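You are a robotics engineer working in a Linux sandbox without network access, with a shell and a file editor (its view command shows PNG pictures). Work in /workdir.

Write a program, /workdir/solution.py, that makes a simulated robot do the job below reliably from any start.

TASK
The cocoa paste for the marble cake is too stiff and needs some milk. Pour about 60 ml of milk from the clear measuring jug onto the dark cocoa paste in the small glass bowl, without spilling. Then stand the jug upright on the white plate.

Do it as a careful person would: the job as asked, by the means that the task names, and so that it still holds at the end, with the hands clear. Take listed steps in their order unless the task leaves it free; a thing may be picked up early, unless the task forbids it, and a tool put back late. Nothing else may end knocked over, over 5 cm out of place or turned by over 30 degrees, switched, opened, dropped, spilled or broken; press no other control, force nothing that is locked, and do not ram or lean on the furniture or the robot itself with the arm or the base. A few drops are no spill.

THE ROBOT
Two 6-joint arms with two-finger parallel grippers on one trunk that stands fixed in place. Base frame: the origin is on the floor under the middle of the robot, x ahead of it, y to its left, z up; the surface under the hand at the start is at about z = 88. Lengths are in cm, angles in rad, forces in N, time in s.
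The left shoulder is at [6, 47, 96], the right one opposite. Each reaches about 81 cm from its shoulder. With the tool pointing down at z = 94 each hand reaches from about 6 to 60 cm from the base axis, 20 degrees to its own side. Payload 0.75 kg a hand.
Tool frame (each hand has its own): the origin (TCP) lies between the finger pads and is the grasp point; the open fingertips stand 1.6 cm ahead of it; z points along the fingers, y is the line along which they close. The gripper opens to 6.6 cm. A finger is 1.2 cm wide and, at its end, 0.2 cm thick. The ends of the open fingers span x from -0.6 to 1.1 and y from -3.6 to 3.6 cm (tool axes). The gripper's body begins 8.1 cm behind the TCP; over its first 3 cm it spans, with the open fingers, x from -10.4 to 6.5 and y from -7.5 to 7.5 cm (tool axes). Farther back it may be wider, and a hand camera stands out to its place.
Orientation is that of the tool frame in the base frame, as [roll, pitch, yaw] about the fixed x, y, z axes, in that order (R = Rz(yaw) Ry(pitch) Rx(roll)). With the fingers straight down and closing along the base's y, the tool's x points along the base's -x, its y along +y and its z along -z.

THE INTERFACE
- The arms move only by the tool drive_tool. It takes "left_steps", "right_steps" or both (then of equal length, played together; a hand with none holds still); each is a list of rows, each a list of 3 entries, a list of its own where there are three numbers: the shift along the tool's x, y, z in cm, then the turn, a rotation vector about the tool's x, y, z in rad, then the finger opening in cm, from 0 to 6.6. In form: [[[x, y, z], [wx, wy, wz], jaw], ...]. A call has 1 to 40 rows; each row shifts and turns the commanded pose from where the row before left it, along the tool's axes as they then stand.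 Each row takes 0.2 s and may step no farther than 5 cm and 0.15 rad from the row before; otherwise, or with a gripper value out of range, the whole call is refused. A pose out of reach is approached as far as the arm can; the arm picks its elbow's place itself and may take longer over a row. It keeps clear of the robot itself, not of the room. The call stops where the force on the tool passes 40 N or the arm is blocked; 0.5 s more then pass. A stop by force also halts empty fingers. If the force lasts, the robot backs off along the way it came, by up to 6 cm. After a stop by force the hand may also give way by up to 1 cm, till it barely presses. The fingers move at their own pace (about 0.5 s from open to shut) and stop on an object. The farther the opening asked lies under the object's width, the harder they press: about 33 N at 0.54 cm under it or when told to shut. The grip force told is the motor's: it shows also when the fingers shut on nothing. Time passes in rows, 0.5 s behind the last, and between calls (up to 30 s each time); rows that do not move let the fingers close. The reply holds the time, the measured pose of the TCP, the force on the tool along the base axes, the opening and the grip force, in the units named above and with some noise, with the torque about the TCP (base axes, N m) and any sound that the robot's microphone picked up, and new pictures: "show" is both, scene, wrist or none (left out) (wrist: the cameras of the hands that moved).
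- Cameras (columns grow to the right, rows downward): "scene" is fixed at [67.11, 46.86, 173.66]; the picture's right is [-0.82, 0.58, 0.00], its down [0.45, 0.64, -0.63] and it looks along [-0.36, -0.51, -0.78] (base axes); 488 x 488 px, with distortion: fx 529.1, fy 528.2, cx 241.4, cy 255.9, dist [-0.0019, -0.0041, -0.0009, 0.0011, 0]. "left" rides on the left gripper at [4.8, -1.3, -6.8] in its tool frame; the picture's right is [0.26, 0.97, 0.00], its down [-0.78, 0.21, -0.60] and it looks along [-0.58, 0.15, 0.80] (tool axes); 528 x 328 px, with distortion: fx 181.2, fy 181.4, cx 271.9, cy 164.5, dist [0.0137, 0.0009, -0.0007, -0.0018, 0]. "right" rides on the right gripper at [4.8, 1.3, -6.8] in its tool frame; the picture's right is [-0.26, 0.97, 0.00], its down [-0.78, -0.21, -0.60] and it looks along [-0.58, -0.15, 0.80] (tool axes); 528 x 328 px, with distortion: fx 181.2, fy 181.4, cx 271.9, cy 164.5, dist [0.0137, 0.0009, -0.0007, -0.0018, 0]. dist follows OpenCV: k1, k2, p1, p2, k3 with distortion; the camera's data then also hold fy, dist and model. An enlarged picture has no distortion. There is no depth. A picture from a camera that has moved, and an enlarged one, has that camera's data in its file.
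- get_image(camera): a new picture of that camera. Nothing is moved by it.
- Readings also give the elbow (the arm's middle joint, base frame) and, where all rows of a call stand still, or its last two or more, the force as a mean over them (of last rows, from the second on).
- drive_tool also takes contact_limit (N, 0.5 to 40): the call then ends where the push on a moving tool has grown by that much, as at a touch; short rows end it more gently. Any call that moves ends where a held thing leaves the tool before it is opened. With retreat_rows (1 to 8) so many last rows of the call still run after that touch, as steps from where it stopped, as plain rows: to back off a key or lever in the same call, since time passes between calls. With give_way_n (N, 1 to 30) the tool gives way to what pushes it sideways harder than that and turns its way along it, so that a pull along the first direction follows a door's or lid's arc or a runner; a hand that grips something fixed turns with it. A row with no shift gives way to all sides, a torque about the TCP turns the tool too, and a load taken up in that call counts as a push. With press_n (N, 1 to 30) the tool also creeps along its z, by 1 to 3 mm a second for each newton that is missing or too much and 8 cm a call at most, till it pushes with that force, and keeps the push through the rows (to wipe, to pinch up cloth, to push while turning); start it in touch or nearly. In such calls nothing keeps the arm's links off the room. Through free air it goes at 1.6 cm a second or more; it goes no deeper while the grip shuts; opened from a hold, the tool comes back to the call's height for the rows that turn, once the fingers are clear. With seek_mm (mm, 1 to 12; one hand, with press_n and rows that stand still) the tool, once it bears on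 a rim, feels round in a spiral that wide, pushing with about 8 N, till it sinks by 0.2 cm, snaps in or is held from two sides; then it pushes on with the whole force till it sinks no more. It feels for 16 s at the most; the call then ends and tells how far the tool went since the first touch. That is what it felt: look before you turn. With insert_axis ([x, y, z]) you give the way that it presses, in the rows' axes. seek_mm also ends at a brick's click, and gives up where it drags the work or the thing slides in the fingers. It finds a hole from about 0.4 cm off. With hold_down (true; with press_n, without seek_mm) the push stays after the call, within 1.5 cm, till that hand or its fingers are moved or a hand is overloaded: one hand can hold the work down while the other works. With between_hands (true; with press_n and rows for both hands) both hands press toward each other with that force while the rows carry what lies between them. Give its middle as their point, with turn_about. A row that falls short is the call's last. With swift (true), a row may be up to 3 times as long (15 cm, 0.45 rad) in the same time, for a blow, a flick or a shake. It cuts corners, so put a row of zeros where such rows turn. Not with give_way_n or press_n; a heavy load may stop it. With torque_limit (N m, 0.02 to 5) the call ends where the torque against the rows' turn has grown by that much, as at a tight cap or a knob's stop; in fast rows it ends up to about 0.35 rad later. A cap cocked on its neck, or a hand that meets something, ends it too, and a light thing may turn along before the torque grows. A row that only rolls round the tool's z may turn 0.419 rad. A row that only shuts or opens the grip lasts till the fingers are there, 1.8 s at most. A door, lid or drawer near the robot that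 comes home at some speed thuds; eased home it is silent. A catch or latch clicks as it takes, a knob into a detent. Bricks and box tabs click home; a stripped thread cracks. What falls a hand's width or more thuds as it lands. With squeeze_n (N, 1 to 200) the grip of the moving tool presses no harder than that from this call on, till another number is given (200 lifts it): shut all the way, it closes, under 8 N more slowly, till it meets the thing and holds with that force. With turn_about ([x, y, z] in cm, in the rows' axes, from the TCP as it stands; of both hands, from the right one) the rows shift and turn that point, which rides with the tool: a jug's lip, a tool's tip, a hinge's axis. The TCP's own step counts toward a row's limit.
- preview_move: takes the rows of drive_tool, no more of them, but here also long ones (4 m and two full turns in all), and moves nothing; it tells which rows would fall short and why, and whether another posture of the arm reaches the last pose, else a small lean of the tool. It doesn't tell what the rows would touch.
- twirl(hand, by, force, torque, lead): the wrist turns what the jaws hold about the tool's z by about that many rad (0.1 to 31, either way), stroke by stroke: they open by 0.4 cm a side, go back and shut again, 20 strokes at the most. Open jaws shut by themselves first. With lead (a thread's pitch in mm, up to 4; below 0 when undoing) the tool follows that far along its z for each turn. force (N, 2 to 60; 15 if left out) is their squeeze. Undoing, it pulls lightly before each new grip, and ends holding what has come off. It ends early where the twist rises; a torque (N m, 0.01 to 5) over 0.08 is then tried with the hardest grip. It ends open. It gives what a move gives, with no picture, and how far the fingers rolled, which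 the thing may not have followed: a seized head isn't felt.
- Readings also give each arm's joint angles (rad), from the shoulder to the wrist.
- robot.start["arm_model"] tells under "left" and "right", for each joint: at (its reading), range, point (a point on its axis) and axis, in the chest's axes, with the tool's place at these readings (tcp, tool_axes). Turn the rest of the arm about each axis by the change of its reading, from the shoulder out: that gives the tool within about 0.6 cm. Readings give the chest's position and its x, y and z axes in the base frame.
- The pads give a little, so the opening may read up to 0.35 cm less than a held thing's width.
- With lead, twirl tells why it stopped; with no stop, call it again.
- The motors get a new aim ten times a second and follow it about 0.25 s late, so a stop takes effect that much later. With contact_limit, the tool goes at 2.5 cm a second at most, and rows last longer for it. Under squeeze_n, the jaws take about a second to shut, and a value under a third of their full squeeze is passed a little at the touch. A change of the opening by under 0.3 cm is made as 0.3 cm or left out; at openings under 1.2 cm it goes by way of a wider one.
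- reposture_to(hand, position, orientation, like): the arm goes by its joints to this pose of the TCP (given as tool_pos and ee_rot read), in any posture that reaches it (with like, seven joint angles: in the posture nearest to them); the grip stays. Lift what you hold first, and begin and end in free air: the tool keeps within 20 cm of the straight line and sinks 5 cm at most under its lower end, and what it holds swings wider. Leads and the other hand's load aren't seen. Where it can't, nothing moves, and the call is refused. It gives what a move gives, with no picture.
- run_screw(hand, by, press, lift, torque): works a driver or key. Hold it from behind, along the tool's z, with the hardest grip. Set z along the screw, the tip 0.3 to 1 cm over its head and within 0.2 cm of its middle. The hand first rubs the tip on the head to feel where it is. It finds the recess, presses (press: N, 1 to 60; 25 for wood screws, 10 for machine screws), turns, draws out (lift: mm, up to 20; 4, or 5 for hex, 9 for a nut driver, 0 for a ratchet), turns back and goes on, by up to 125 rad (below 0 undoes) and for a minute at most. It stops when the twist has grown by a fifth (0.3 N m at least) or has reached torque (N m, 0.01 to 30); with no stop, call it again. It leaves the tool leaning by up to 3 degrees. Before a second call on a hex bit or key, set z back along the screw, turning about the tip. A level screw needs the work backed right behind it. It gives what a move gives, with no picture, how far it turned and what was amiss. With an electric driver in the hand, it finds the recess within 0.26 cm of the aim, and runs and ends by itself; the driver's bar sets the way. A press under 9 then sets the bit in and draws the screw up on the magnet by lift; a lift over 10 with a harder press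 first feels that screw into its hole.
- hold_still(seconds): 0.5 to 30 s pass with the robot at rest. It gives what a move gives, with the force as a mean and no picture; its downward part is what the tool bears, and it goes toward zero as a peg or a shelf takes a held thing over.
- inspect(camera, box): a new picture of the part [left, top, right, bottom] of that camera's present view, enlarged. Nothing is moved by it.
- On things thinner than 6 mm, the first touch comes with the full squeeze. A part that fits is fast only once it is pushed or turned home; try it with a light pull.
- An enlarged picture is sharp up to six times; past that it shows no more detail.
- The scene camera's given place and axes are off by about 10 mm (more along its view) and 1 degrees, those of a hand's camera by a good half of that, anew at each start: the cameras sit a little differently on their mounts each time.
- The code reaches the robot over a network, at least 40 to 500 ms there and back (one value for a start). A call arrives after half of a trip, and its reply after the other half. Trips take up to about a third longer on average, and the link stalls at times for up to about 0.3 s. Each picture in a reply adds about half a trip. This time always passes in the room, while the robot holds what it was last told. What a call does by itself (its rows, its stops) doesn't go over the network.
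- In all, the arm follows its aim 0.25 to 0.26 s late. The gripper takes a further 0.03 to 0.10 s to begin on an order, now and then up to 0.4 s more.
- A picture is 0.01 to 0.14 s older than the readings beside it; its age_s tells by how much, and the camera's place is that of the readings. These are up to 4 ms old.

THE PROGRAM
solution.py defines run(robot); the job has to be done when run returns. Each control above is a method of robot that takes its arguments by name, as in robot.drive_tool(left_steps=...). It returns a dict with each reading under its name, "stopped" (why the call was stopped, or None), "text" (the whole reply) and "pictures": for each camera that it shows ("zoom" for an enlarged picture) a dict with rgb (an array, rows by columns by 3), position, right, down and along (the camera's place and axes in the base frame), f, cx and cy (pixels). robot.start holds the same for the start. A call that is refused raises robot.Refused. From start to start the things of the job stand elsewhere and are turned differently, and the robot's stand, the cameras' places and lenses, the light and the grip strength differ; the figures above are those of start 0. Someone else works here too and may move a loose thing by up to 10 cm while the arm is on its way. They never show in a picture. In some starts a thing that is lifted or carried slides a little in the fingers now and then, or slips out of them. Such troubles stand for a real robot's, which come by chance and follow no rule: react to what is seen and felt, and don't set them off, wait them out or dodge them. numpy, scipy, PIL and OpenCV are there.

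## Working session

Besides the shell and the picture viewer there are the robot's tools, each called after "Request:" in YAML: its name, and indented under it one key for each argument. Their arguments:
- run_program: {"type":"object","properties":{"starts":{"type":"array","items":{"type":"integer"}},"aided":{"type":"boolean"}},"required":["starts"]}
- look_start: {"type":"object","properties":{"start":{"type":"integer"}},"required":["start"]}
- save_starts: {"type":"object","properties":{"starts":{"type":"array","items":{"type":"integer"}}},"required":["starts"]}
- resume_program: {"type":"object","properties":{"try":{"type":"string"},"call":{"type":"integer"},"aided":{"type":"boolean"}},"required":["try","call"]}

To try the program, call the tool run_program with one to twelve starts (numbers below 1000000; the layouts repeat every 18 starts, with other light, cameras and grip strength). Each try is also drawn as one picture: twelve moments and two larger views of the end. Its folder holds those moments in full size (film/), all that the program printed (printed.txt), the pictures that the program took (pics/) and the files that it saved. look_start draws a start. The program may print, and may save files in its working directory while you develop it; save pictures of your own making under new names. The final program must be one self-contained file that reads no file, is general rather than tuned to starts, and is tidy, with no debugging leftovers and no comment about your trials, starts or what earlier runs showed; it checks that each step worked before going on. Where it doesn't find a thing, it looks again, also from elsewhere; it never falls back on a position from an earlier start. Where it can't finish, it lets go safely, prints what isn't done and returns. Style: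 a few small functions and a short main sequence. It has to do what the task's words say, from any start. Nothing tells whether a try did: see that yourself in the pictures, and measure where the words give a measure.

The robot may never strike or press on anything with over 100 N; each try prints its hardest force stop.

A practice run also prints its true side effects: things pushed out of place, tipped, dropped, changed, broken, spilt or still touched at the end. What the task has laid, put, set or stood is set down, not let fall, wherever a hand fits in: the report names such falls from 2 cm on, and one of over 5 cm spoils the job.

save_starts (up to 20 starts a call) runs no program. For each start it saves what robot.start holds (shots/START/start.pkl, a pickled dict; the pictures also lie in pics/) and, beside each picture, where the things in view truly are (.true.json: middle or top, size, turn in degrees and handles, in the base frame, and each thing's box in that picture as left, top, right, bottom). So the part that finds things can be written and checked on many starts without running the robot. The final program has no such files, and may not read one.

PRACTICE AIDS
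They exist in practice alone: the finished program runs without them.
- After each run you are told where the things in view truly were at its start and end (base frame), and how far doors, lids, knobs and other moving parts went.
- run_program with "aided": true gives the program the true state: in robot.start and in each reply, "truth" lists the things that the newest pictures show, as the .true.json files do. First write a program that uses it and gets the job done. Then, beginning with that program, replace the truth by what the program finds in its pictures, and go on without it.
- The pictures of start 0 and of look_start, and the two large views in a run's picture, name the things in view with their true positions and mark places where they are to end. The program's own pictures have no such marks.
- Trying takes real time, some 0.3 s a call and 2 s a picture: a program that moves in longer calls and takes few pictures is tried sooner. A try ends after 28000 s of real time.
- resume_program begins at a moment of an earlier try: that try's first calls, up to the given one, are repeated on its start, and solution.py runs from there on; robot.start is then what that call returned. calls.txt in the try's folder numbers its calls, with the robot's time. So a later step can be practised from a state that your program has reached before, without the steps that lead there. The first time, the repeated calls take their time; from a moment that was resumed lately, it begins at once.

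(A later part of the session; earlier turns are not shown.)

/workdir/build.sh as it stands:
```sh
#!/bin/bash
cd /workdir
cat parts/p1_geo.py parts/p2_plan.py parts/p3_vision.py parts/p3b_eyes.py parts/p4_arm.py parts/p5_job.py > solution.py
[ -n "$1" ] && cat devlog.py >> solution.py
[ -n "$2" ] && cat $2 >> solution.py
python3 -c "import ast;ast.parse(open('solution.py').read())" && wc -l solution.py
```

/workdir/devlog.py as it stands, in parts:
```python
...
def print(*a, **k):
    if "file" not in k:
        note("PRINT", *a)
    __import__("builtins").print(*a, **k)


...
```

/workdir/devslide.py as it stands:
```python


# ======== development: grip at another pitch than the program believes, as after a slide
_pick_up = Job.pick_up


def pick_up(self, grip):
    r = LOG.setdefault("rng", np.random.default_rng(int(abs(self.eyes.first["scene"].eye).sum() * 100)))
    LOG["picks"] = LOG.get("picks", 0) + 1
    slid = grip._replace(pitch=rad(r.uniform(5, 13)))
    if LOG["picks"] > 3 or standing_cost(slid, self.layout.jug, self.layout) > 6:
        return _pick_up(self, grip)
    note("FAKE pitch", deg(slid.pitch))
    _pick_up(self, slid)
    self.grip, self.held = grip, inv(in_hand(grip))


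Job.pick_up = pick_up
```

```bash
cd /workdir && cat parts/p3_vision.py parts/p3b_eyes.py devlog.py
```

```text
# ---------------------------------------------------------------- fitting outlines to pictures

GLASS, WHITE = 0, 1
SCHEDULES, WHITE_BLUR = ((20, 10, 5, 2.5), (10, 5, 2.5), (5, 5, 2.5)), 8
PRIOR_WEIGHT, EDGE_TRUST = 15, 0.015
RANDOM = np.random.default_rng(0)


def slope(image):
    smooth = cv2.GaussianBlur(image.astype(np.float32), (0, 0), 0.7)
    return cv2.Sobel(smooth, -1, 1, 0, scale=1 / 8) + 1j * cv2.Sobel(smooth, -1, 0, 1, scale=1 / 8)


def blurred(field, width):
    return cv2.GaussianBlur(field.real, (0, 0), width) + 1j * cv2.GaussianBlur(field.imag, (0, 0), width)


class View:
    """A picture without distortion and the edges in it. A pixel is the complex number column + 1j * row.

    An outline is a list of (curve, kind). A GLASS curve matches any faint line; a WHITE one matches an edge
    that has the brighter side on its left.
    """

    def __init__(self, picture):
        self.rgb, self.f, self.centre = picture["rgb"], picture["f"], picture["cx"] + 1j * picture["cy"]
        self.eye = np.array(picture["position"], float)
        self.axes = np.column_stack([picture["right"], picture["down"], picture["along"]])
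        self.white, self.fields = self.rgb.min(axis=2), {}
        faint, bold = slope(np.log(self.rgb.mean(axis=2) + 20)), slope((self.white / 255) ** 2)
        self.edges = np.array([faint ** 2 / (abs(faint) ** 2 + 0.03 ** 2), bold / (abs(bold) + 0.04)])
        self.clear = np.pad(np.ones(np.subtract(self.white.shape, 2)), 1)

    def hide(self, corners):
        """Leave out what lies within this outline in the picture."""
        polygon = np.int32(np.column_stack([corners.real, corners.imag]))
        cv2.polylines(cv2.fillPoly(self.clear, [polygon], 0), [polygon], True, 0, int(self.f / 30))

    def pixels(self, points):
        local = (points - self.eye) @ self.axes
        return self.centre + self.f * (local[..., 0] + 1j * local[..., 1]) / np.maximum(local[..., 2], 1)

    def cells(self, pixels):
        rows, columns = self.white.shape
        return (pixels.imag + 0.5).clip(0, rows - 1).astype(int), (pixels.real + 0.5).clip(0, columns - 1).astype(int)

    def pieces(self, outline):
        """The outline's short pieces in the picture: their middles, normals, weights and kinds."""
        ends = [self.pixels(curve) for curve, _ in outline]
        steps = np.hstack([np.diff(end) for end in ends]) + 1e-9
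        kinds = np.hstack([np.full(curve.shape[-2] - 1, kind) for curve, kind in outline])
        middles = np.hstack([end[..., :-1] for end in ends]) + steps / 2
        return middles, -1j * steps / abs(steps), np.minimum(abs(steps), 8) * (1 + kinds), kinds

    def matcher(self, blur):
        """A function that tells how near to edges pieces with these middles, normals and kinds lie, up to 1."""
        if blur not in self.fields:
            fields = np.array([blurred(field * self.clear, blur) for field in self.edges]) * blur
            self.fields[blur] = fields / np.hypot(abs(fields), 1.2)
        return lambda middles, normals, kinds: (self.fields[blur][(kinds, *self.cells(middles))] / normals ** (2 - kinds)).real

    def profiles(self, middles, normals, kinds, offsets):
        """How well the pieces lie on edges when moved across by these offsets, up to 1."""
        at = middles[:, None] + normals[:, None] * offsets
        both = [sum(cv2.remap(part, np.float32(at.real + side * normals.imag[:, None]),
                              np.float32(at.imag - side * normals.real[:, None]), cv2.INTER_LINEAR) * factor
                    for part, factor in ((field.real, 1), (field.imag, 1j)) for side in (-1, 1)) for field in self.edges]
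        match = np.where(kinds[:, None] == GLASS, *both) / (2 * normals ** (2 - kinds))[:, None]
        return match.real.clip(0) * self.clear[self.cells(at)]

    def support(self, outline):
        """For each kind, the share of the outline that lies on an edge. What is hidden counts less."""
        middles, normals, weights, kinds = self.pieces(outline)
        found = self.profiles(middles, normals, kinds, np.arange(-1.5, 2)).max(axis=1) * weights
        weights = weights * (0.3 + 0.7 * self.clear[self.cells(middles)])
        return [found[kinds == k].sum() / max(weights[kinds == k].sum(), 1) for k in (GLASS, WHITE)]


def linearised(view, model, x):
    """The pieces of the outline model(x), and how their middles move with each number of x."""
    middles, *rest = view.pieces(model(x))
    return middles, *rest, np.array([view.pieces(model(x + 0.02 * e))[0] - middles for e in np.eye(len(x))]) / 0.02


def rough_fit(view, model, x, blurs):
    """Draw random tries and keep the best, on ever less blurred edges."""
    scatter = np.eye(len(x))
    for blur in blurs:
        middles, normals, weights, kinds, moves = linearised(view, model, x)
        match, centre = view.matcher(blur), x
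        weights = weights * (1 + kinds * blur / WHITE_BLUR)
        for _ in range(4):
            tries = RANDOM.multivariate_normal(x, scatter, 500)
            scores = match(middles + (tries - centre) @ moves, normals, kinds) @ weights
            best = tries[np.argsort(PRIOR_WEIGHT * (tries ** 2).sum(axis=1) - scores)[:40]]
            x, scatter = best.mean(axis=0), 0.8 * np.cov(best.T) + 0.3 * scatter
    return x


def fine_fit(view, model, x):
    """Pull each piece of the outline toward the edge beside it, by least squares."""
    offsets = np.arange(-6, 6.1, 0.5)
    for width in (2.0, 1.4, 1.0):
        middles, normals, weights, kinds, moves = linearised(view, model, x)
        across, centre = (moves / normals).real.T, x
        profiles = view.profiles(middles, normals, kinds, offsets) ** 2 + 1e-6
        for _ in range(12):
            near = profiles * np.exp(-0.5 * ((offsets - (across @ (x - centre))[:, None]) / width) ** 2) + 1e-12
            trust = EDGE_TRUST * weights * near.sum(axis=1) / width ** 3
            aims = near @ offsets / near.sum(axis=1) + across @ centre
            x = np.linalg.solve(across.T * trust @ across + np.eye(len(x)), across.T @ (trust * aims))
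    return x


def fit(view, model, size):
    """The numbers, each expected within about 1 of zero, for which the outline model(numbers) fits the view best."""
    def score(x):
        middles, normals, weights, kinds = view.pieces(model(x))
        return view.profiles(middles, normals, kinds, np.arange(-1, 1.1, 0.5)).max(axis=1) ** 2 @ weights - PRIOR_WEIGHT * x @ x

    return max((fine_fit(view, model, rough_fit(view, model, np.zeros(size), blurs)) for blurs in SCHEDULES), key=score)


# ---------------------------------------------------------------- the things' outlines

MILK_FLOOR, MILK_RADIUS, FLARE, WALL = 0.18, 4.8, 0.065, 0.25
HANDLE = np.array([[5.9, 13.26], [7.69, 13.37], [8.18, 13.3], [8.64, 13.11], [9.03, 12.81], [9.33, 12.42],
                   [9.52, 11.96], [9.58, 11.47], [9.26, 3.55]])
HANDLE_FLAT, HANDLE_ROUND = 0.6, 0.45
BEAD_RADIUS, BEAD_HEIGHT, BEAD_ROUND = 8.05, 8.6, 0.4
FINGER = np.array([[1.5, 1.41, -1.4], [0.88, 0.01, 1.7], [0.0, -0.05, 1.7], [-1.57, 0.38, -2.9]])


def unit(vectors):
    return vectors / norm(vectors, axis=-1, keepdims=True)


def ring(radius, height, count=60):
    angles = np.linspace(0, 2 * np.pi, count + 1)
    return np.column_stack([radius * np.cos(angles), radius * np.sin(angles), np.full(count + 1, height)])


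def evenly(curve, count):
    lengths = np.r_[0, np.cumsum(norm(np.diff(curve, axis=0), axis=1))]
    return np.column_stack([np.interp(np.linspace(0, lengths[-1], count), lengths, part) for part in curve.T])


def milk_surface(up, ml):
    """The edge of the milk's surface in the jug's frame, where up is the upward direction."""
    heights = np.linspace(0, JUG_HEIGHT, 800)
    radii, lean = MILK_RADIUS + FLARE * heights, max(norm(up[:2]), 0.003)

    def surplus(level):
        wet = ((level - up[2] * heights) / lean / radii).clip(-1, 1)
        return np.mean(radii ** 2 * (np.arccos(-wet) + wet * np.sqrt(1 - wet ** 2))) * JUG_HEIGHT - max(ml, 3)

    level = brentq(surplus, -7, 16, xtol=1e-5)
    angles = bearing(-up) + np.arccos(np.clip(-level / lean / MILK_RADIUS, -1, 1)) * np.linspace(-1, 1, 90)
    outward = np.column_stack([np.cos(angles), np.sin(angles), 0 * angles])
    foot, wall = MILK_RADIUS * outward, FLARE * outward + [0, 0, 1]
    edge = foot + wall * np.minimum((level - foot @ up) / np.maximum(wall @ up, 0.01), JUG_HEIGHT)[:, None]
    return evenly(np.vstack([edge, edge[:1]]), 71) + [0, 0, MILK_FLOOR]


def handle_outline(eye):
    """Down one side of the flat, rounded handle as the eye sees it, round its end and up the other side."""
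    spine = np.insert(evenly(HANDLE, 26), 1, 0, axis=1)
    sides = unit(np.cross(np.gradient(spine, axis=0), spine - eye))
    turn = np.linspace(0, np.pi, 9)[1:-1, None]
    end = np.cos(turn) * sides[-1] + np.sin(turn) * unit(np.cross(spine[-1] - eye, sides[-1]))
    normals = np.vstack([sides, end, -sides[::-1]])
    flat = np.tanh(4 * normals) * [0, HANDLE_FLAT, 0]
    return np.vstack([spine, np.tile(spine[-1], (7, 1)), spine[::-1]]) + HANDLE_ROUND * normals + flat


def jug_glass(eye):
    """The handle, the rim, the foot's near half and the wall's sides as the eye sees them, all in the jug's frame."""
    from_spout = np.abs(np.linspace(-np.pi, np.pi, 81))
    rim = ring(JUG_RADIUS + 1.24 * np.exp(-(from_spout / 0.303) ** 1.76), JUG_HEIGHT, 80)
    graze = np.arccos(np.clip((MILK_RADIUS + FLARE * eye[2]) / norm(eye[:2]), -1, 1))
    wall = np.linspace([MILK_RADIUS, 0, 0], [MILK_RADIUS + FLARE * 13, 0, 13], 16)
    sides = [(wall + [out, 0, 0]) @ about_z(bearing(eye) + side * graze).T for side in (1, -1) for out in (0, WALL)]
    foot = ring(MILK_RADIUS + WALL, 0.2, 40)[10:31] @ about_z(bearing(-eye)).T
    return [handle_outline(eye), rim, foot, *sides]


def jug_outline(view, jug, ml, up):
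    glass = [(apply(jug, curve), GLASS) for curve in jug_glass(apply(inv(jug), view.eye))]
    return glass + [(apply(jug, milk_surface(up @ jug[:3, :3], ml)), WHITE)]


def bowl_outline(view, place):
    """Both sides of the thick bead round the bowl's rim."""
    bead = ring(BEAD_RADIUS, BEAD_HEIGHT, 70) + place
    sides = BEAD_ROUND * unit(np.cross(np.gradient(bead, axis=0), bead - view.eye))
    return [(bead + sides, GLASS), (bead - sides, GLASS)]


def plate_outline(view, place):
    return [(ring(PLATE_RADIUS, PLATE_HEIGHT) + place, WHITE)]


def finger_outline(tool, gap):
    finger = evenly(FINGER + [0, gap / 2, 0], 50)
    return [(apply(tool, finger * [1, -1, 1]), WHITE), (apply(tool, finger[::-1]), WHITE)]


# ---------------------------------------------------------------- finding the things

Thing = namedtuple("Thing", "name rings outline least_support")
JUG = Thing("jug", [(4.9, 1.6, WHITE), (4.9, 1.6, WHITE), (JUG_RADIUS, JUG_HEIGHT, GLASS)], jug_outline, 0.52)
BOWL = Thing("bowl", [(BEAD_RADIUS, BEAD_HEIGHT, GLASS)], bowl_outline, 0.5)
PLATE = Thing("plate", [(PLATE_RADIUS, PLATE_HEIGHT, WHITE)], plate_outline, 0.38)
Sighting = namedtuple("Sighting", "jug ml glass white")
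Doubt = namedtuple("Doubt", "level height degrees ml")
USUAL_ML, PLAIN_SUPPORT, DARK = 115.0, 0.7, 110


def search(view, thing, near, others):
    """The places on the table where the thing's rings match best: near its last place, if any, and off the others."""
    places = np.mgrid[22:80:0.5, -46:44:0.5, TABLE:TABLE + 1].reshape(3, -1).T
    for other in others:
        places = places[norm(places - other, axis=1) > 13.5]
    if near is not None:
        places = places[norm(places - near, axis=1) < 14]
    elif thing is BOWL:
        contents = view.rgb.max(axis=2)[view.cells(view.pixels(places[:, None] + ring(2, 3, 8)))]
        places = places[contents.mean(axis=1) < DARK]
    middles, normals, _, kinds = view.pieces([(places[:, None] + ring(r, z, 30), kind) for r, z, kind in thing.rings])
    seen = view.clear[view.cells(middles)].sum(axis=1)
    scores = view.matcher(2)(middles, normals, kinds).sum(axis=1) / seen.clip(0.7 * len(kinds))
    for _ in range(4 if near is None else 2):
        best = places[np.argmax(scores)]
        scores[norm(places - best, axis=1) < 5] = -np.inf
        yield best


def fit_round(view, thing, guess):
    """The bowl's or the plate's place, and how well its outline is seen there."""
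    def place(x):
        return guess + [x[0], x[1], 0] + x[2] * unit(guess - view.eye)

    found = place(fit(view, lambda x: thing.outline(view, place(x)), 3))
    return found, max(view.support(thing.outline(view, found)))


def fit_jug(view, guess, ml, doubt, held=False, outline=jug_outline):
    """A sighting of the jug near the guess. Unless it is held, its milk is taken to lie flat in it."""
    def state(x):
        turn = pose(GRIP_POINT, turned(rad(doubt.degrees) * x[3:6])) @ pose(-GRIP_POINT)
        jug = pose(x[:3] * [doubt.level, doubt.level, doubt.height]) @ guess @ turn
        return jug, ml + doubt.ml * x[6], unit(np.r_[0.012 * x[7:], 1]) if held else jug[:3, 2]

    found = state(fit(view, lambda x: outline(view, *state(x)), 7 + 2 * held))
    return Sighting(*found[:2], *view.support(outline(view, *found)))


def fit_standing_jug(view, place, ml):
    """First the jug's round body, then the way its handle points, then all of it."""
    def without_handle(*state):
        return jug_outline(*state)[1:]

    def handle_match(jug):
        middles, normals, weights, kinds = view.pieces(jug_outline(view, jug, body.ml, jug[:3, 2])[:2])
        return match(middles, normals, kinds) @ weights / np.sqrt(weights.sum())

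    body = fit_jug(view, standing(place, 0), ml, Doubt(1.2, 1.2, 1, 25), outline=without_handle)
    match = view.matcher(2)
    guess = max((body.jug @ pose(rotation=about_z(yaw)) for yaw in rad(np.arange(0, 360, 2))), key=handle_match)
    return fit_jug(view, guess, body.ml, Doubt(0.5, 0.5, 1.5, 15))


class Eyes:
    """The cameras. offset: how far each has been found to sit from its given place, in its own axes."""

    def __init__(self, robot, arms):
        self.robot, self.arms = robot, arms
        self.first = {camera: View(picture) for camera, picture in robot.start["pictures"].items()}
        self.first_tool = {hand: arm.tool for hand, arm in arms.items()}
        self.offset = {camera: np.zeros(3) for camera in self.first}

    def box(self, camera, point):
        """The part of the camera's picture that shows a jug's length round the point; all of it if there is none."""
        view = self.first[camera]
        size = np.array(view.white.shape[::-1])
        if point is None:
            return 0, 0, *size
        if camera in self.arms:
            point = apply(self.first_tool[camera] @ inv(self.arms[camera].tool), point)
        point = point - view.axes @ self.offset[camera]
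        pixel, half = view.pixels(point), size * min(12.5 * view.f / norm(point - view.eye) / size.min(), 0.5)
        middle = np.clip([pixel.real, pixel.imag], half, size - half)
        return *(middle - half), *(middle + half)

    def picture(self, camera, point=None):
        reply = self.robot.inspect(camera=camera, box=[int(side) for side in self.box(camera, point)])
        view = View(reply["pictures"]["zoom"])
        view.eye += view.axes @ self.offset[camera]
        return view

    def look(self, camera, point=None):
        """All that the camera sees, or a close-up round the point, without the hand's own fingers."""
        view = self.picture(camera, point)
        if camera in self.arms:
            for curve, _ in finger_outline(self.arms[camera].tool, self.arms[camera].gap):
                edge = view.pixels(curve)
                view.hide(np.r_[edge[0] + 60 * (edge[0] - edge[1]), edge, edge[-1] + 60 * (edge[-1] - edge[-2])])
        return view

    def correct_scene(self, shift):
        self.offset["scene"] += shift @ self.first["scene"].axes

    def calibrate(self, hand):
        """Find where the hand's camera sits, from the fingers that it sees against the wall."""
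        def fingers(x):
            return finger_outline(pose(-0.5 * x) @ self.arms[hand].tool, self.arms[hand].gap)

        view = self.picture(hand)
        x = fit(view, fingers, 3)
        if view.support(fingers(x))[WHITE] > 0.25:
            self.offset[hand] += 0.5 * x @ view.axes

    def sight(self, thing, camera, place, ml):
        """The thing's pose about this place, and how well its outline is seen there."""
        view = self.look(camera, place + [0, 0, thing.rings[-1][1] / 2])
        if thing is JUG:
            seen = fit_standing_jug(view, place, ml)
            return seen.jug, 0.75 * seen.glass + 0.25 * seen.white
        place, support = fit_round(view, thing, place)
        return pose(place), support

    def find(self, thing, camera, near=None, others=(), ml=USUAL_ML):
        """The thing's pose on the table, or None if this camera doesn't show it. Its last place counts for a little."""
        def likely_places():
            if near is not None:
                yield near
            yield from search(self.look(camera), thing, near, others)

        best, most = None, thing.least_support
        for place in likely_places():
            found, support = self.sight(thing, camera, place, ml)
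            if near is not None and norm(found[:2, 3] - near[:2]) < 1.5:
                support += 0.1
            if support > most:
                best, most = found, support
            if most > PLAIN_SUPPORT:
                break
        return best


# ======== development logging
import pickle, time
np.set_printoptions(precision=2, suppress=True, linewidth=200)
deg = np.degrees
LOG = {"n": 0, "fits": [], "reply": None, "job": None}
_out = open("dev.txt", "w")


def note(*a):
    print("%6.1f" % LOG["reply"]["time"], *a, file=_out, flush=True)


def describe(J):
    return "%s yaw %.1f tilt %.1f" % (J[:3, 3], deg(bearing(J[:3, 0])), deg(tilt_of(J)))


def true_text(name="measuring jug"):
    for t in LOG["reply"].get("truth") or []:
        if t["name"] == name:
            return "TRUE %s yaw %s tilt %s z %s" % (t["centre"], t.get("yaw"), t.get("tilt"), t.get("foot_top_z"))
    return ""


def draw(view, outline, text):
    im = (255 * (view.rgb[:, :, ::-1] / 255) ** 0.7).astype(np.uint8).copy()
    im[view.clear == 0] //= np.array([1, 2, 2], np.uint8)
    for c, k in outline:
        for u in view.pixels(c):
            if abs(u) < 3000:
                cv2.circle(im, (int(u.real * 16), int(u.imag * 16)), 14, [(0, 255, 0), (255, 0, 255)][k], -1, cv2.LINE_AA, 4)
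    cv2.putText(im, text, (3, 36), 0, 0.6, (0, 255, 255), 1, cv2.LINE_AA)
    cv2.imwrite("o%03d.jpg" % LOG["n"], im)


def packed(view):
    return dict(png=cv2.imencode(".png", view.rgb)[1], position=view.eye.copy(), right=view.axes[:, 0], down=view.axes[:, 1], along=view.axes[:, 2],
                f=view.f, cx=view.centre.real, cy=view.centre.imag, clear=np.packbits(view.clear > 0))


_fit_jug, _fit_round, _run = fit_jug, fit_round, run


def fit_jug(view, guess, ml, doubt, held=False, outline=jug_outline):
    s = _fit_jug(view, guess, ml, doubt, held, outline)
    if outline is jug_outline:
        LOG["n"] += 1
        who = [f.name for f in __import__("traceback").extract_stack()[-4:-1]]
        note("  o%03d" % LOG["n"], who[-1][:6], describe(s.jug), "ml %.1f g %.2f w %.2f" % s[1:], "moved %.1f %.0fdeg" % (
            norm(apply(s.jug, GRIP_POINT) - apply(guess, GRIP_POINT)), deg(norm(turn_of(s.jug[:3, :3].T @ guess[:3, :3])))), true_text())
        draw(view, jug_outline(view, s.jug, s.ml, np.array([0, 0, 1.]) if held else s.jug[:3, 2]), "%.0f ml t%.1f g%.2f w%.2f" % (s.ml, deg(tilt_of(s.jug)), s.glass, s.white))
        job = LOG["job"]
        LOG["fits"].append(dict(n=LOG["n"], who=who, pic=packed(view), guess=guess, ml=ml, doubt=tuple(doubt), held=held, seen=tuple(s),
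                                truth=LOG["reply"].get("truth"), tool=job.arm and job.arm.tool, gap=job.arm and job.arm.gap))
    return s


def fit_round(view, thing, guess):
    p, s = _fit_round(view, thing, guess)
    LOG["n"] += 1
    note("  o%03d" % LOG["n"], thing.name, p, "%.2f" % s, true_text({"bowl": "small glass bowl", "plate": "side plate"}[thing.name]))
    draw(view, thing.outline(view, p), "%s %.2f" % (thing.name, s))
    LOG["fits"].append(dict(n=LOG["n"], who=[thing.name], pic=packed(view), guess=guess, seen=(p, s), truth=LOG["reply"].get("truth")))
    return p, s


def traced(cls, name):
    inner = getattr(cls, name)

    def outer(self, *a, **k):
        note(name, *[describe(x) if getattr(x, "shape", 0) == (4, 4) else getattr(x, "name", x) for x in a])
        return inner(self, *a, **k)
    setattr(cls, name, outer)


for _name in ("survey", "look_round", "pick_up", "carry", "put_down", "withdraw", "let_go", "pour", "trickle", "stand_on_plate"):
    traced(Job, _name)
_settle, _set_jaw, _init = Arm.settle, Arm.set_jaw, Job.__init__


def settle(self, goal, within, tries=7):
    c = LOG["calls"]
    _settle(self, goal, within, tries)
    note("    settle %d calls, off %.2f" % (LOG["calls"] - c, apart(self.tool, goal)), (self.tool - goal)[:3, 3], "lead", (self.aim - self.tool)[:3, 3],
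         "%.1fdeg" % deg(norm(turn_of(self.aim[:3, :3].T @ self.tool[:3, :3]))), "F", LOG["reply"][self.hand + "_contact_force"], "gap %.2f" % self.gap)


def set_jaw(self, o):
    try:
        _set_jaw(self, o)
    finally:
        note("    jaw", self.hand, o, "gap %.2f" % self.gap, self.tool[:3, 3], true_text())


def init(self, robot):
    LOG["job"] = self
    _init(self, robot)


Arm.settle, Arm.set_jaw, Job.__init__ = settle, set_jaw, init


def snap(name):
    inner = getattr(Job, name)

    def outer(self):
        if self.grip:
            LOG["snaps"] = LOG.get("snaps", 0) + 1
            rgb = self.eyes.robot.inspect(camera=self.arm.hand, box=[140, 80, 400, 260])["pictures"]["zoom"]["rgb"][:, :, ::-1].copy()
            cv2.putText(rgb, "%s %s %.2f" % (name, self.arm.hand, self.arm.gap), (3, 36), 0, 0.6, (0, 255, 255), 1, cv2.LINE_AA)
            cv2.imwrite("g%02d.jpg" % LOG["snaps"], rgb)
        return inner(self)
    setattr(Job, name, outer)


snap("align_scene")
snap("withdraw")


def print(*a, **k):
    if "file" not in k:
        note("PRINT", *a)
    __import__("builtins").print(*a, **k)


class Spy:
    def __init__(self, robot):
        self.robot, self.start, self.Refused = robot, robot.start, robot.Refused
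        LOG["reply"], LOG["calls"] = dict(robot.start), 0

    def __getattr__(self, name):
        def call(**k):
            r = getattr(self.robot, name)(**k)
            LOG["calls"] += 1
            LOG["reply"].update({k: v for k, v in r.items() if v is not None})
            for t in r.get("truth") or []:
                old = LOG.setdefault("where", {}).get(t["name"])
                c = np.array(t.get("centre") or t.get("top") or [0, 0, 0], float)
                if old is not None and norm(old - c) > 1.5 and not (t["name"] == "measuring jug" and LOG["job"].grip):
                    note("SHIFT", t["name"], old, c, "after", name)
                LOG["where"][t["name"]] = c
            if r.get("stopped"):
                note("STOPPED", r["text"][:600])
            for line_ in r["text"].splitlines():
                if "sound" in line_ or "heard" in line_:
                    note("SOUND", line_[:200])
            return r
        return call


def run(robot):
    t0 = time.time()
    try:
        _run(Spy(robot))
    finally:
        note("end; calls", LOG["calls"], "real %.0f s" % (time.time() - t0))
        pickle.dump(LOG["fits"], open("fits.pkl", "wb"))
```

```bash
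cd /workdir && ./build.sh dev devslide.py
```

```text
1300 solution.py
```

Request:
run_program:
  starts: [38,30,3,21,7,16]
  aided: true

```text
start 38: the program ran to its end; ended at 469 s after 223 calls; force stops 0; side effects: none; picture: runs/026_start38/film.png
truly, at the start (base frame, cm): measuring jug middle [36.5, -5.5, 95.2], turned -176.0 degrees; small glass bowl middle [51.4, -30.8, 92.5], turned -74.0 degrees; side plate middle [64.0, 1.0, 89.0], turned -90.0 degrees; kitchen scale tare button middle [41.6, 59.2, 89.9], slid to -0.0 (shut 0.0, open 0.2); kitchen scale middle [50.0, 65.0, 88.9], turned -88.0 degrees; whisk middle [53.5, 21.0, 90.7], turned -87.0 degrees
truly, at the end (base frame, cm): measuring jug middle [62.8, 0.5, 95.9], turned -152.0 degrees; small glass bowl middle [51.4, -30.8, 92.5], turned -74.0 degrees; side plate middle [64.0, 1.0, 89.0], turned -90.0 degrees; kitchen scale tare button middle [41.6, 59.2, 89.9], slid to -0.0 (shut 0.0, open 0.2); kitchen scale middle [50.0, 65.0, 88.9], turned -88.0 degrees
truly, parts that move: kitchen scale tare button slides from 0 (shut) to 2 (open) mm: -0 at the start, -0 to -0 on the way, -0 at the end; baking cupboard drawer slides from 0 (shut) to 475 (open) mm: 0 at the start, 0 to 0 on the way, 0 at the end
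Trying again: the jug has slid in the fingers.
Poured 62 ml.
Trying again: the jug has slid in the fingers.
Trying again: the jug has slid in the fingers.

start 30: the program ran to its end; ended at 319 s after 148 calls; force stops 0; side effects: none; picture: runs/026_start30/film.png
truly, at the start (base frame, cm): measuring jug middle [48.3, 9.7, 95.2], turned 89.0 degrees; small glass bowl middle [42.9, -12.0, 92.5], turned -16.0 degrees; side plate middle [69.0, 21.0, 89.0], turned -90.0 degrees; oven glove middle [40.7, -71.9, 89.4], turned -86.0 degrees
truly, at the end (base frame, cm): measuring jug middle [68.2, 20.0, 95.9], turned -137.0 degrees; small glass bowl middle [42.9, -12.0, 92.5], turned -16.0 degrees; side plate middle [69.0, 21.0, 89.0], turned -90.0 degrees; kitchen scale tare button middle [46.6, 79.2, 89.9], slid to -0.0 (shut 0.0, open 0.2); kitchen scale middle [55.0, 85.0, 88.9], turned -88.0 degrees
truly, parts that move: kitchen scale tare button slides from 0 (shut) to 2 (open) mm: -0 at the start, -0 to -0 on the way, -0 at the end; baking cupboard drawer slides from 0 (shut) to 475 (open) mm: 0 at the start, 0 to 0 on the way, 0 at the end; top tool cabinet drawer slides from 0 (shut) to 475 (open) mm: 0 at the start, 0 to 0 on the way, 0 at the end
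Trying again: the jug has slid in the fingers.
Poured 61 ml.
Trying again: the jug has slid in the fingers.

start 3: the program ran to its end; ended at 467 s after 231 calls; force stops 0; side effects: none; picture: runs/026_start3/film.png
truly, at the start (base frame, cm): measuring jug middle [36.0, -6.7, 95.2], turned -3.0 degrees; small glass bowl middle [49.5, -28.8, 92.5], turned -111.0 degrees; side plate middle [64.0, 1.0, 89.0], turned -90.0 degrees; kitchen scale tare button middle [41.6, 59.2, 89.9], slid to -0.0 (shut 0.0, open 0.2); kitchen scale middle [50.0, 65.0, 88.9], turned -88.0 degrees; whisk middle [53.5, 21.0, 90.7], turned -87.0 degrees
truly, at the end (base frame, cm): measuring jug middle [62.7, 1.7, 95.9], turned 155.0 degrees; small glass bowl middle [49.5, -28.8, 92.5], turned -111.0 degrees; side plate middle [64.0, 1.0, 89.0], turned -90.0 degrees; kitchen scale tare button middle [41.6, 59.2, 89.9], slid to -0.0 (shut 0.0, open 0.2)
truly, parts that move: kitchen scale tare button slides from 0 (shut) to 2 (open) mm: -0 at the start, -0 to -0 on the way, -0 at the end; baking cupboard drawer slides from 0 (shut) to 475 (open) mm: 0 at the start, 0 to 0 on the way, 0 at the end; oven door turns from 0 (shut) to 88 (open) degrees: -0 at the start, -0 to -0 on the way, -0 at the end
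Trying again: the jug has slid in the fingers.
Trying again: the jug has slid in the fingers.
Trying again: the jug has slid in the fingers.
Poured 66 ml.

start 21: the program ran to its end; ended at 607 s after 297 calls; force stops 0; side effects: none; picture: runs/026_start21/film.png
truly, at the start (base frame, cm): measuring jug middle [36.0, -6.7, 95.2], turned -3.0 degrees; small glass bowl middle [49.5, -28.8, 92.5], turned -111.0 degrees; side plate middle [64.0, 1.0, 89.0], turned -90.0 degrees; kitchen scale tare button middle [41.6, 59.2, 89.9], slid to -0.0 (shut 0.0, open 0.2); kitchen scale middle [50.0, 65.0, 88.9], turned -88.0 degrees; whisk middle [53.5, 21.0, 90.7], turned -87.0 degrees
truly, at the end (base frame, cm): measuring jug middle [62.9, 0.6, 95.9], turned -150.0 degrees; small glass bowl middle [49.5, -28.8, 92.5], turned -111.0 degrees; side plate middle [64.0, 1.0, 89.0], turned -90.0 degrees; oven glove middle [35.6, -91.9, 89.4], turned -86.0 degrees; kitchen scale tare button middle [41.6, 59.2, 89.9], slid to -0.0 (shut 0.0, open 0.2); kitchen scale middle [50.0, 65.0, 88.9], turned -88.0 degrees
truly, parts that move: kitchen scale tare button slides from 0 (shut) to 2 (open) mm: -0 at the start, -0 to -0 on the way, -0 at the end; baking cupboard drawer slides from 0 (shut) to 475 (open) mm: 0 at the start, 0 to 0 on the way, 0 at the end
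Trying again: the jug has slid in the fingers.
Trying again: the jug has slid in the fingers.
Poured 63 ml.
Trying again: the jug has slid in the fingers.
Trying again: this grip leads nowhere.
Trying again: the left arm fell short.
Trying again: the jug has slid in the fingers.
Trying again: this grip leads nowhere.

start 7: the program ran to its end; ended at 281 s after 146 calls; force stops 0; side effects: none; picture: runs/026_start7/film.png
truly, at the start (base frame, cm): measuring jug middle [31.4, 13.4, 95.2], turned -176.0 degrees; small glass bowl middle [43.4, -16.3, 92.5], turned -173.0 degrees; side plate middle [64.0, 6.0, 89.0], turned -90.0 degrees; whisk middle [53.5, 26.0, 90.7], turned -87.0 degrees
truly, at the end (base frame, cm): measuring jug middle [62.6, 6.8, 95.9], turned -151.0 degrees; small glass bowl middle [43.4, -16.3, 92.5], turned -173.0 degrees; side plate middle [64.0, 6.0, 89.0], turned -90.0 degrees; oven glove middle [35.6, -86.9, 89.4], turned -86.0 degrees; kitchen scale tare button middle [41.6, 64.2, 89.9], slid to -0.0 (shut 0.0, open 0.2); kitchen scale middle [50.0, 70.0, 88.9], turned -88.0 degrees
truly, parts that move: kitchen scale tare button slides from 0 (shut) to 2 (open) mm: -0 at the start, -0 to -0 on the way, -0 at the end; baking cupboard drawer slides from 0 (shut) to 475 (open) mm: 0 at the start, 0 to 0 on the way, 0 at the end; oven door turns from 0 (shut) to 88 (open) degrees: -0 at the start, -0 to -0 on the way, -0 at the end; top tool cabinet drawer slides from 0 (shut) to 475 (open) mm: 0 at the start, 0 to 0 on the way, 0 at the end
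Trying again: the jug has slid in the fingers.
Poured 59 ml.

start 16: the program ran to its end; ended at 473 s after 213 calls; force stops 0; side effects: none; picture: runs/026_start16/film.png
truly, at the start (base frame, cm): measuring jug middle [35.2, 15.1, 95.2], turned -115.0 degrees; small glass bowl middle [34.3, -14.3, 92.5], turned 122.0 degrees; side plate middle [64.0, 16.0, 89.0], turned -90.0 degrees; oven glove middle [35.7, -76.9, 89.4], turned -86.0 degrees; whisk middle [53.5, 36.0, 90.7], turned -87.0 degrees; pastry brush middle [63.0, -44.5, 88.6], turned -2.0 degrees
truly, at the end (base frame, cm): measuring jug middle [62.6, 15.0, 95.9], turned -157.0 degrees; small glass bowl middle [34.3, -14.3, 92.5], turned 122.0 degrees; side plate middle [64.0, 16.0, 89.0], turned -90.0 degrees; oven glove middle [35.7, -76.9, 89.4], turned -86.0 degrees; kitchen scale tare button middle [41.6, 74.2, 89.9], slid to -0.0 (shut 0.0, open 0.2); kitchen scale middle [50.0, 80.0, 88.9], turned -88.0 degrees
truly, parts that move: kitchen scale tare button slides from 0 (shut) to 2 (open) mm: -0 at the start, -0 to -0 on the way, -0 at the end; oven temperature dial turns from 0 (shut) to 270 (open) degrees: 0 at the start, 0 to 0 on the way, 0 at the end; oven door turns from 0 (shut) to 88 (open) degrees: -0 at the start, -0 to -0 on the way, -0 at the end; oven timer dial turns from 0 (shut) to 270 (open) degrees: 0 at the start, 0 to 0 on the way, 0 at the end
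Trying again: the jug has slid in the fingers.
Trying again: the jug has slid in the fingers.
Poured 62 ml.
Trying again: the jug is not before the hand.
```

```bash
cd /workdir && grep -v "  o[0-9]" runs/026_start21/dev.txt | tail -70 | cut -c1-220
```

```text
 192.4     settle 0 calls, off 1.03 [ 0.49 -0.66 -0.58] lead [0.13 0.16 0.32] 1.9deg F [-12.4, 2.1, -6.5] gap 0.55
 207.3     settle 2 calls, off 0.10 [-0.03 -0.06  0.08] lead [-0.79  0.36  1.04] 1.7deg F [19.5, -1.5, 2.3] gap 0.55
 215.2     settle 3 calls, off 0.11 [-0.1   0.03  0.02] lead [-0.1   0.31  0.12] 0.7deg F [-10.2, 0.4, -5.2] gap 0.55
 219.6     settle 1 calls, off 0.20 [0.05 0.05 0.18] lead [-0.16  0.25 -0.07] 0.5deg F [2.3, 0.5, 3.2] gap 0.55
 223.9     settle 1 calls, off 0.08 [ 0.01 -0.07 -0.04] lead [-0.17  0.32  0.02] 0.3deg F [6.3, -0.7, 2.6] gap 0.55
 225.8 trickle
 259.2 PRINT Poured 63 ml.
 268.9 carry [38.02  1.91 88.  ] yaw -180.0 tilt 0.0 6.0
 278.6 put_down [38.02  1.91 88.  ]
 281.4     settle 1 calls, off 0.24 [-0.16 -0.05 -0.16] lead [-0.14  0.15  0.02] 0.8deg F [0.3, 2.7, 4.6] gap 0.44
 283.9     settle 1 calls, off 0.25 [-0.1   0.15  0.17] lead [-0.04 -0.01 -0.15] 0.5deg F [2.0, 3.3, 4.2] gap 0.44
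 288.1     settle 3 calls, off 0.98 [-0.26  0.21  0.92] lead [ 0.48 -0.59 -3.15] 4.8deg F [-2.7, -0.6, 19.6] gap 0.44
 288.1 withdraw
 290.3     jaw right 3.6 gap 3.63 [29.53  1.15 94.79] TRUE [36.7, 1.4, 95.2] yaw -175.0 tilt 0 z [88.0, 102.5]
 307.3 look_round
 307.3 FAKE pitch 8.325915386443388
 307.3 pick_up Grip(hand='left', side=1, pitch=np.float64(0.14531463673589318))
 331.7     settle 2 calls, off 0.06 [-0.03 -0.02 -0.05] lead [-0.03 -0.33  1.1 ] 2.5deg F [-6.9, 9.6, 4.5] gap 3.59
 336.0     settle 2 calls, off 0.11 [ 0.06 -0.08  0.05] lead [-0.12 -0.28  0.75] 3.1deg F [-6.2, 11.2, 2.4] gap 3.59
 337.9     jaw left 0.0 gap 0.60 [28.27 -0.17 97.87] TRUE [36.8, 1.5, 95.3] yaw -174.0 tilt 0 z [88.0, 102.5]
 337.9 stand_on_plate
 337.9 carry [63.69  1.46 88.6 ] yaw -150.0 tilt 0.0 6.0
 351.5 put_down [64.02  1.2  88.6 ]
 351.5 PRINT Trying again: the jug has slid in the fingers.
 351.5 PRINT Trying again: this grip leads nowhere.
 351.5 let_go
 351.5 carry [33.69  1.47 88.  ] yaw -120.0 tilt 0.0 6.0
 369.8 put_down [33.69  1.47 88.  ]
 373.6     settle 2 calls, off 0.36 [ 0.01  0.   -0.36] lead [ 0.12 -0.47  1.47] 1.8deg F [-3.8, 11.9, -1.3] gap 0.41
 377.2     settle 2 calls, off 0.24 [ 0.08 -0.13  0.18] lead [-0.01 -0.3   0.86] 2.0deg F [-0.9, 8.3, 2.0] gap 0.41
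 381.5     settle 3 calls, off 1.17 [-0.06 -0.31  1.12] lead [ 0.02  0.81 -2.64] 6.8deg F [3.4, -15.8, 16.3] gap 0.41
 381.5 withdraw
 383.7     jaw left 3.6 gap 3.61 [30.72 -7.81 98.78] TRUE [33.5, 0.2, 95.2] yaw -121.0 tilt 0 z [88.0, 102.5]
 400.7 PRINT Trying again: the left arm fell short.
 400.7 let_go
 400.7 withdraw
 402.4     jaw left 3.6 gap 3.61 [ 32.85  79.12 113.74] TRUE [33.6, 0.5, 95.2] yaw -122.0 tilt 0 z [88.0, 102.5]
 405.8 look_round
 405.8 pick_up Grip(hand='left', side=1, pitch=np.float64(0.4363323129985824))
 435.1     settle 2 calls, off 0.15 [ 0.03 -0.13 -0.07] lead [-0.13 -0.04  1.53] 2.3deg F [-1.4, 15.8, 0.1] gap 3.61
 438.2     settle 1 calls, off 0.15 [-0.12  0.09  0.03] lead [-0.01 -0.13  1.49] 2.5deg F [-5.1, 15.9, 1.4] gap 3.61
 440.1     jaw left 0.0 gap 0.92 [30.58 -6.31 98.1 ] TRUE [34.1, 0.6, 95.3] yaw -119.0 tilt 0 z [88.0, 102.5]
 440.1 stand_on_plate
 440.1 carry [64.01  1.52 88.6 ] yaw -150.0 tilt 0.0 6.0
 455.7 put_down [64.61  1.02 88.6 ]
 465.5     settle 2 calls, off 0.35 [ 0.13  0.11 -0.3 ] lead [-0.35 -0.19  2.27] 2.4deg F [-14.5, 11.9, 1.1] gap 0.90
 465.5 PRINT Trying again: the jug has slid in the fingers.
 465.5 PRINT Trying again: this grip leads nowhere.
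 465.5 let_go
 465.5 carry [34.   -2.24 88.  ] yaw -130.0 tilt 0.0 6.0
 483.2 put_down [34.   -2.24 88.  ]
 486.8     settle 2 calls, off 0.34 [ 0.02 -0.1  -0.32] lead [-0.37  0.31  2.33] 2.3deg F [1.5, -8.8, 0.9] gap 0.90
 490.6     settle 2 calls, off 0.15 [0.01 0.13 0.06] lead [-0.35  0.05  1.44] 1.1deg F [-1.0, -2.3, 2.6] gap 0.90
 494.8     settle 3 calls, off 0.98 [-0.36 -0.28  0.86] lead [ 0.38  0.77 -1.4 ] 3.6deg F [-2.5, 0.6, 13.5] gap 0.87
 494.8 withdraw
 497.0     jaw left 3.6 gap 3.59 [27.47 -9.56 98.51] TRUE [33.0, -3.0, 95.2] yaw -131.0 tilt 0 z [88.0, 102.5]
 516.6 look_round
 516.6 pick_up Grip(hand='left', side=1, pitch=np.float64(0.4363323129985824))
 546.2     settle 2 calls, off 0.19 [-0.14 -0.03 -0.12] lead [ 0.01 -0.38  1.94] 3.8deg F [-2.0, 15.1, 0.5] gap 3.59
 552.4     settle 4 calls, off 0.13 [ 0.04 -0.12  0.02] lead [-0.05  0.29  1.08] 4.2deg F [0.5, -4.1, 4.2] gap 3.56
 554.3     jaw left 0.0 gap 0.87 [28.73 -9.04 97.74] TRUE [33.3, -2.9, 95.3] yaw -130.0 tilt 0 z [88.0, 102.5]
 554.3 stand_on_plate
 554.3 carry [64.24  1.55 88.6 ] yaw -150.0 tilt 0.0 6.0
 568.7 put_down [64.95  0.95 88.6 ]
 577.5     settle 2 calls, off 0.23 [ 0.22 -0.06  0.05] lead [-0.37  0.51  0.95] 2.3deg F [6.4, -5.0, 1.4] gap 0.62
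 582.5     settle 3 calls, off 0.87 [ 0.12  0.02 -0.86] lead [-0.21  0.8   3.32] 1.6deg F [18.8, -15.8, -3.2] gap 0.62
 586.4     settle 3 calls, off 0.53 [-0.1   0.11  0.51] lead [-0.31  0.56  1.12] 2.1deg F [-16.3, 13.1, -2.8] gap 0.62
 586.4 withdraw
 589.0     jaw left 3.6 gap 3.63 [55.93 -4.67 97.64] TRUE [62.9, 0.6, 95.9] yaw -150.0 tilt 0 z [88.6, 103.1]
 606.6 end; calls 297 real 2580 s
```

View /workdir/runs/026_start21/film.png

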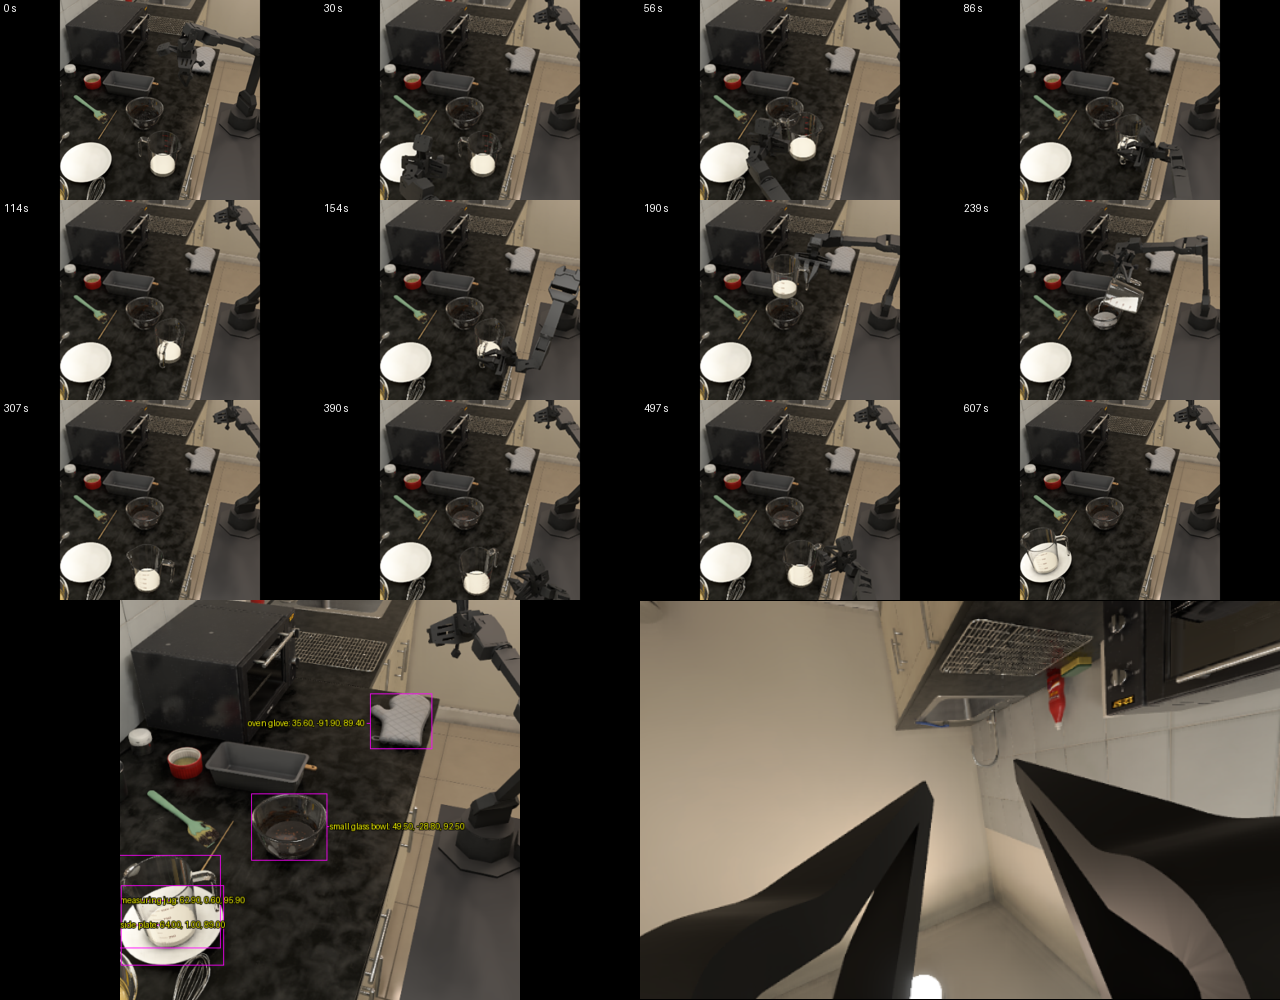

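```bash
cd /workdir && awk '$1>383 && $1<402' runs/026_start21/dev.txt | cut -c1-200; awk '$1>437 && $1<490' runs/026_start21/dev.txt | cut -c1-220; grep -n "" runs/026_start21/calls.txt | sed -n 195,215p | cut -c1-200; ls runs/026_start21 | head -20
```

```text
 383.7     jaw left 3.6 gap 3.61 [30.72 -7.81 98.78] TRUE [33.5, 0.2, 95.2] yaw -121.0 tilt 0 z [88.0, 102.5]
 400.7 PRINT Trying again: the left arm fell short.
 400.7 let_go
 400.7 withdraw
 438.2     settle 1 calls, off 0.15 [-0.12  0.09  0.03] lead [-0.01 -0.13  1.49] 2.5deg F [-5.1, 15.9, 1.4] gap 3.61
 440.1     jaw left 0.0 gap 0.92 [30.58 -6.31 98.1 ] TRUE [34.1, 0.6, 95.3] yaw -119.0 tilt 0 z [88.0, 102.5]
 440.1   o082 align_ [34.61  1.73 88.91] yaw -118.8 tilt 1.2 ml 64.1 g 0.80 w 0.68 moved 0.7 2deg TRUE [34.1, 0.6, 95.3] yaw -119.0 tilt 0 z [88.0, 102.5]
 440.1 stand_on_plate
 440.1 carry [64.01  1.52 88.6 ] yaw -150.0 tilt 0.0 6.0
 440.1   o083 bowl [ 50.1  -28.52  88.64] 0.86 TRUE [49.5, -28.8, 92.5] yaw -111.0 tilt 0 z [88.0, 97.0]
 455.7   o084 plate [64.66  0.98 87.76] 0.48 TRUE [64.0, 1.0, 89.0] yaw -90.0 tilt 0 z [88.0, 90.0]
 455.7   o085 plate [64.61  1.02 87.83] 0.49 TRUE [64.0, 1.0, 89.0] yaw -90.0 tilt 0 z [88.0, 90.0]
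 455.7   o086 plate [73.74  4.65 87.91] 0.16 TRUE [64.0, 1.0, 89.0] yaw -90.0 tilt 0 z [88.0, 90.0]
 455.7 put_down [64.61  1.02 88.6 ]
 455.7   o087 watch [62.5   4.49 92.87] yaw -148.1 tilt 10.0 ml 72.9 g 0.67 w 0.39 moved 1.0 8deg TRUE [61.7, 2.7, 99.8] yaw -149.0 tilt 11 z [91.4, 108.3]
 455.7   o088 watch [62.52  4.47 92.84] yaw -148.0 tilt 10.0 ml 73.0 g 0.67 w 0.39 moved 1.0 8deg TRUE [61.7, 2.7, 99.8] yaw -149.0 tilt 11 z [91.4, 108.3]
 455.7   o089 watch [62.5   4.49 92.87] yaw -148.1 tilt 10.0 ml 72.9 g 0.67 w 0.39 moved 1.0 8deg TRUE [61.7, 2.7, 99.8] yaw -149.0 tilt 11 z [91.4, 108.3]
 465.5     settle 2 calls, off 0.35 [ 0.13  0.11 -0.3 ] lead [-0.35 -0.19  2.27] 2.4deg F [-14.5, 11.9, 1.1] gap 0.90
 465.5   o090 watch [64.52  2.06 92.34] yaw -146.6 tilt 1.5 ml 91.1 g 0.66 w 0.38 moved 0.5 2deg TRUE [63.3, 0.8, 99.1] yaw -148.0 tilt 2 z [91.7, 106.6]
 465.5 PRINT Trying again: the jug has slid in the fingers.
 465.5 PRINT Trying again: this grip leads nowhere.
 465.5 let_go
 465.5 carry [34.   -2.24 88.  ] yaw -130.0 tilt 0.0 6.0
 465.5   o091 bowl [ 50.09 -28.49  88.66] 0.86 TRUE [49.5, -28.8, 92.5] yaw -111.0 tilt 0 z [88.0, 97.0]
 483.2 put_down [34.   -2.24 88.  ]
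 483.2   o092 watch [33.83 -2.56 91.5 ] yaw -131.6 tilt 2.7 ml 65.3 g 0.81 w 0.74 moved 1.5 5deg TRUE [33.1, -3.7, 97.9] yaw -132.0 tilt 3 z [90.2, 105.7]
 486.8     settle 2 calls, off 0.34 [ 0.02 -0.1  -0.32] lead [-0.37  0.31  2.33] 2.3deg F [1.5, -8.8, 0.9] gap 0.90
 486.8   o093 watch [34.02 -2.24 91.69] yaw -131.4 tilt 0.4 ml 61.3 g 0.80 w 0.72 moved 0.0 0deg TRUE [33.0, -3.4, 98.1] yaw -132.0 tilt 1 z [90.6, 105.6]
195:195 402.4 s drive_tool
196:196 403.8 s drive_tool
197:197 405.8 s drive_tool
198:198 405.9 s inspect
199:199 406.7 s inspect
200:200 407.4 s inspect
201:201 409.3 s inspect
202:202 420.6 s drive_tool
203:203 422.7 s drive_tool
204:204 424.0 s drive_tool
205:205 424.1 s inspect
206:206 424.9 s inspect
207:207 427.7 s drive_tool
208:208 427.9 s inspect
209:209 429.6 s inspect
210:210 434.0 s drive_tool
211:211 435.1 s drive_tool
212:212 435.3 s inspect
213:213 438.2 s drive_tool
214:214 440.1 s drive_tool
215:215 440.3 s inspect
calls.txt
dev.txt
film
film.png
fits.pkl
g01.jpg
g02.jpg
g03.jpg
g04.jpg
g05.jpg
g06.jpg
g07.jpg
g08.jpg
g09.jpg
g10.jpg
o001.jpg
o002.jpg
o003.jpg
o004.jpg
o005.jpg
```

```bash
cd /workdir && sed -n 183,197p runs/026_start21/calls.txt; ls runs/026_start21 | grep -v "^o[0-9]\|^g[0-9]"; ls runs/026_start21/film; cat runs/026_start21/printed.txt | head -20
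```

```text
183 373.8 s inspect
184 376.1 s drive_tool
185 377.2 s drive_tool
186 378.9 s drive_tool
187 380.2 s drive_tool
188 381.5 s drive_tool
189 381.7 s inspect
190 383.7 s drive_tool
191 386.0 s drive_tool
192 389.7 s drive_tool
193 391.9 s drive_tool
194 400.7 s drive_tool
195 402.4 s drive_tool
196 403.8 s drive_tool
197 405.8 s drive_tool
calls.txt
dev.txt
film
film.png
fits.pkl
pics
printed.txt
solution.py
00_0s.png
01_30s.png
02_56s.png
03_86s.png
04_114s.png
05_154s.png
06_190s.png
07_239s.png
08_307s.png
09_390s.png
10_497s.png
11_607s.png
Trying again: the jug has slid in the fingers.
Trying again: the jug has slid in the fingers.
Poured 63 ml.
Trying again: the jug has slid in the fingers.
Trying again: this grip leads nowhere.
Trying again: the left arm fell short.
Trying again: the jug has slid in the fingers.
Trying again: this grip leads nowhere.
```

```bash
cd /workdir && cp solution.py keep_solution.py && cat > solution.py <<'E'
def run(robot):
    print(robot.start["text"])
E
```

```text
(no output)
```

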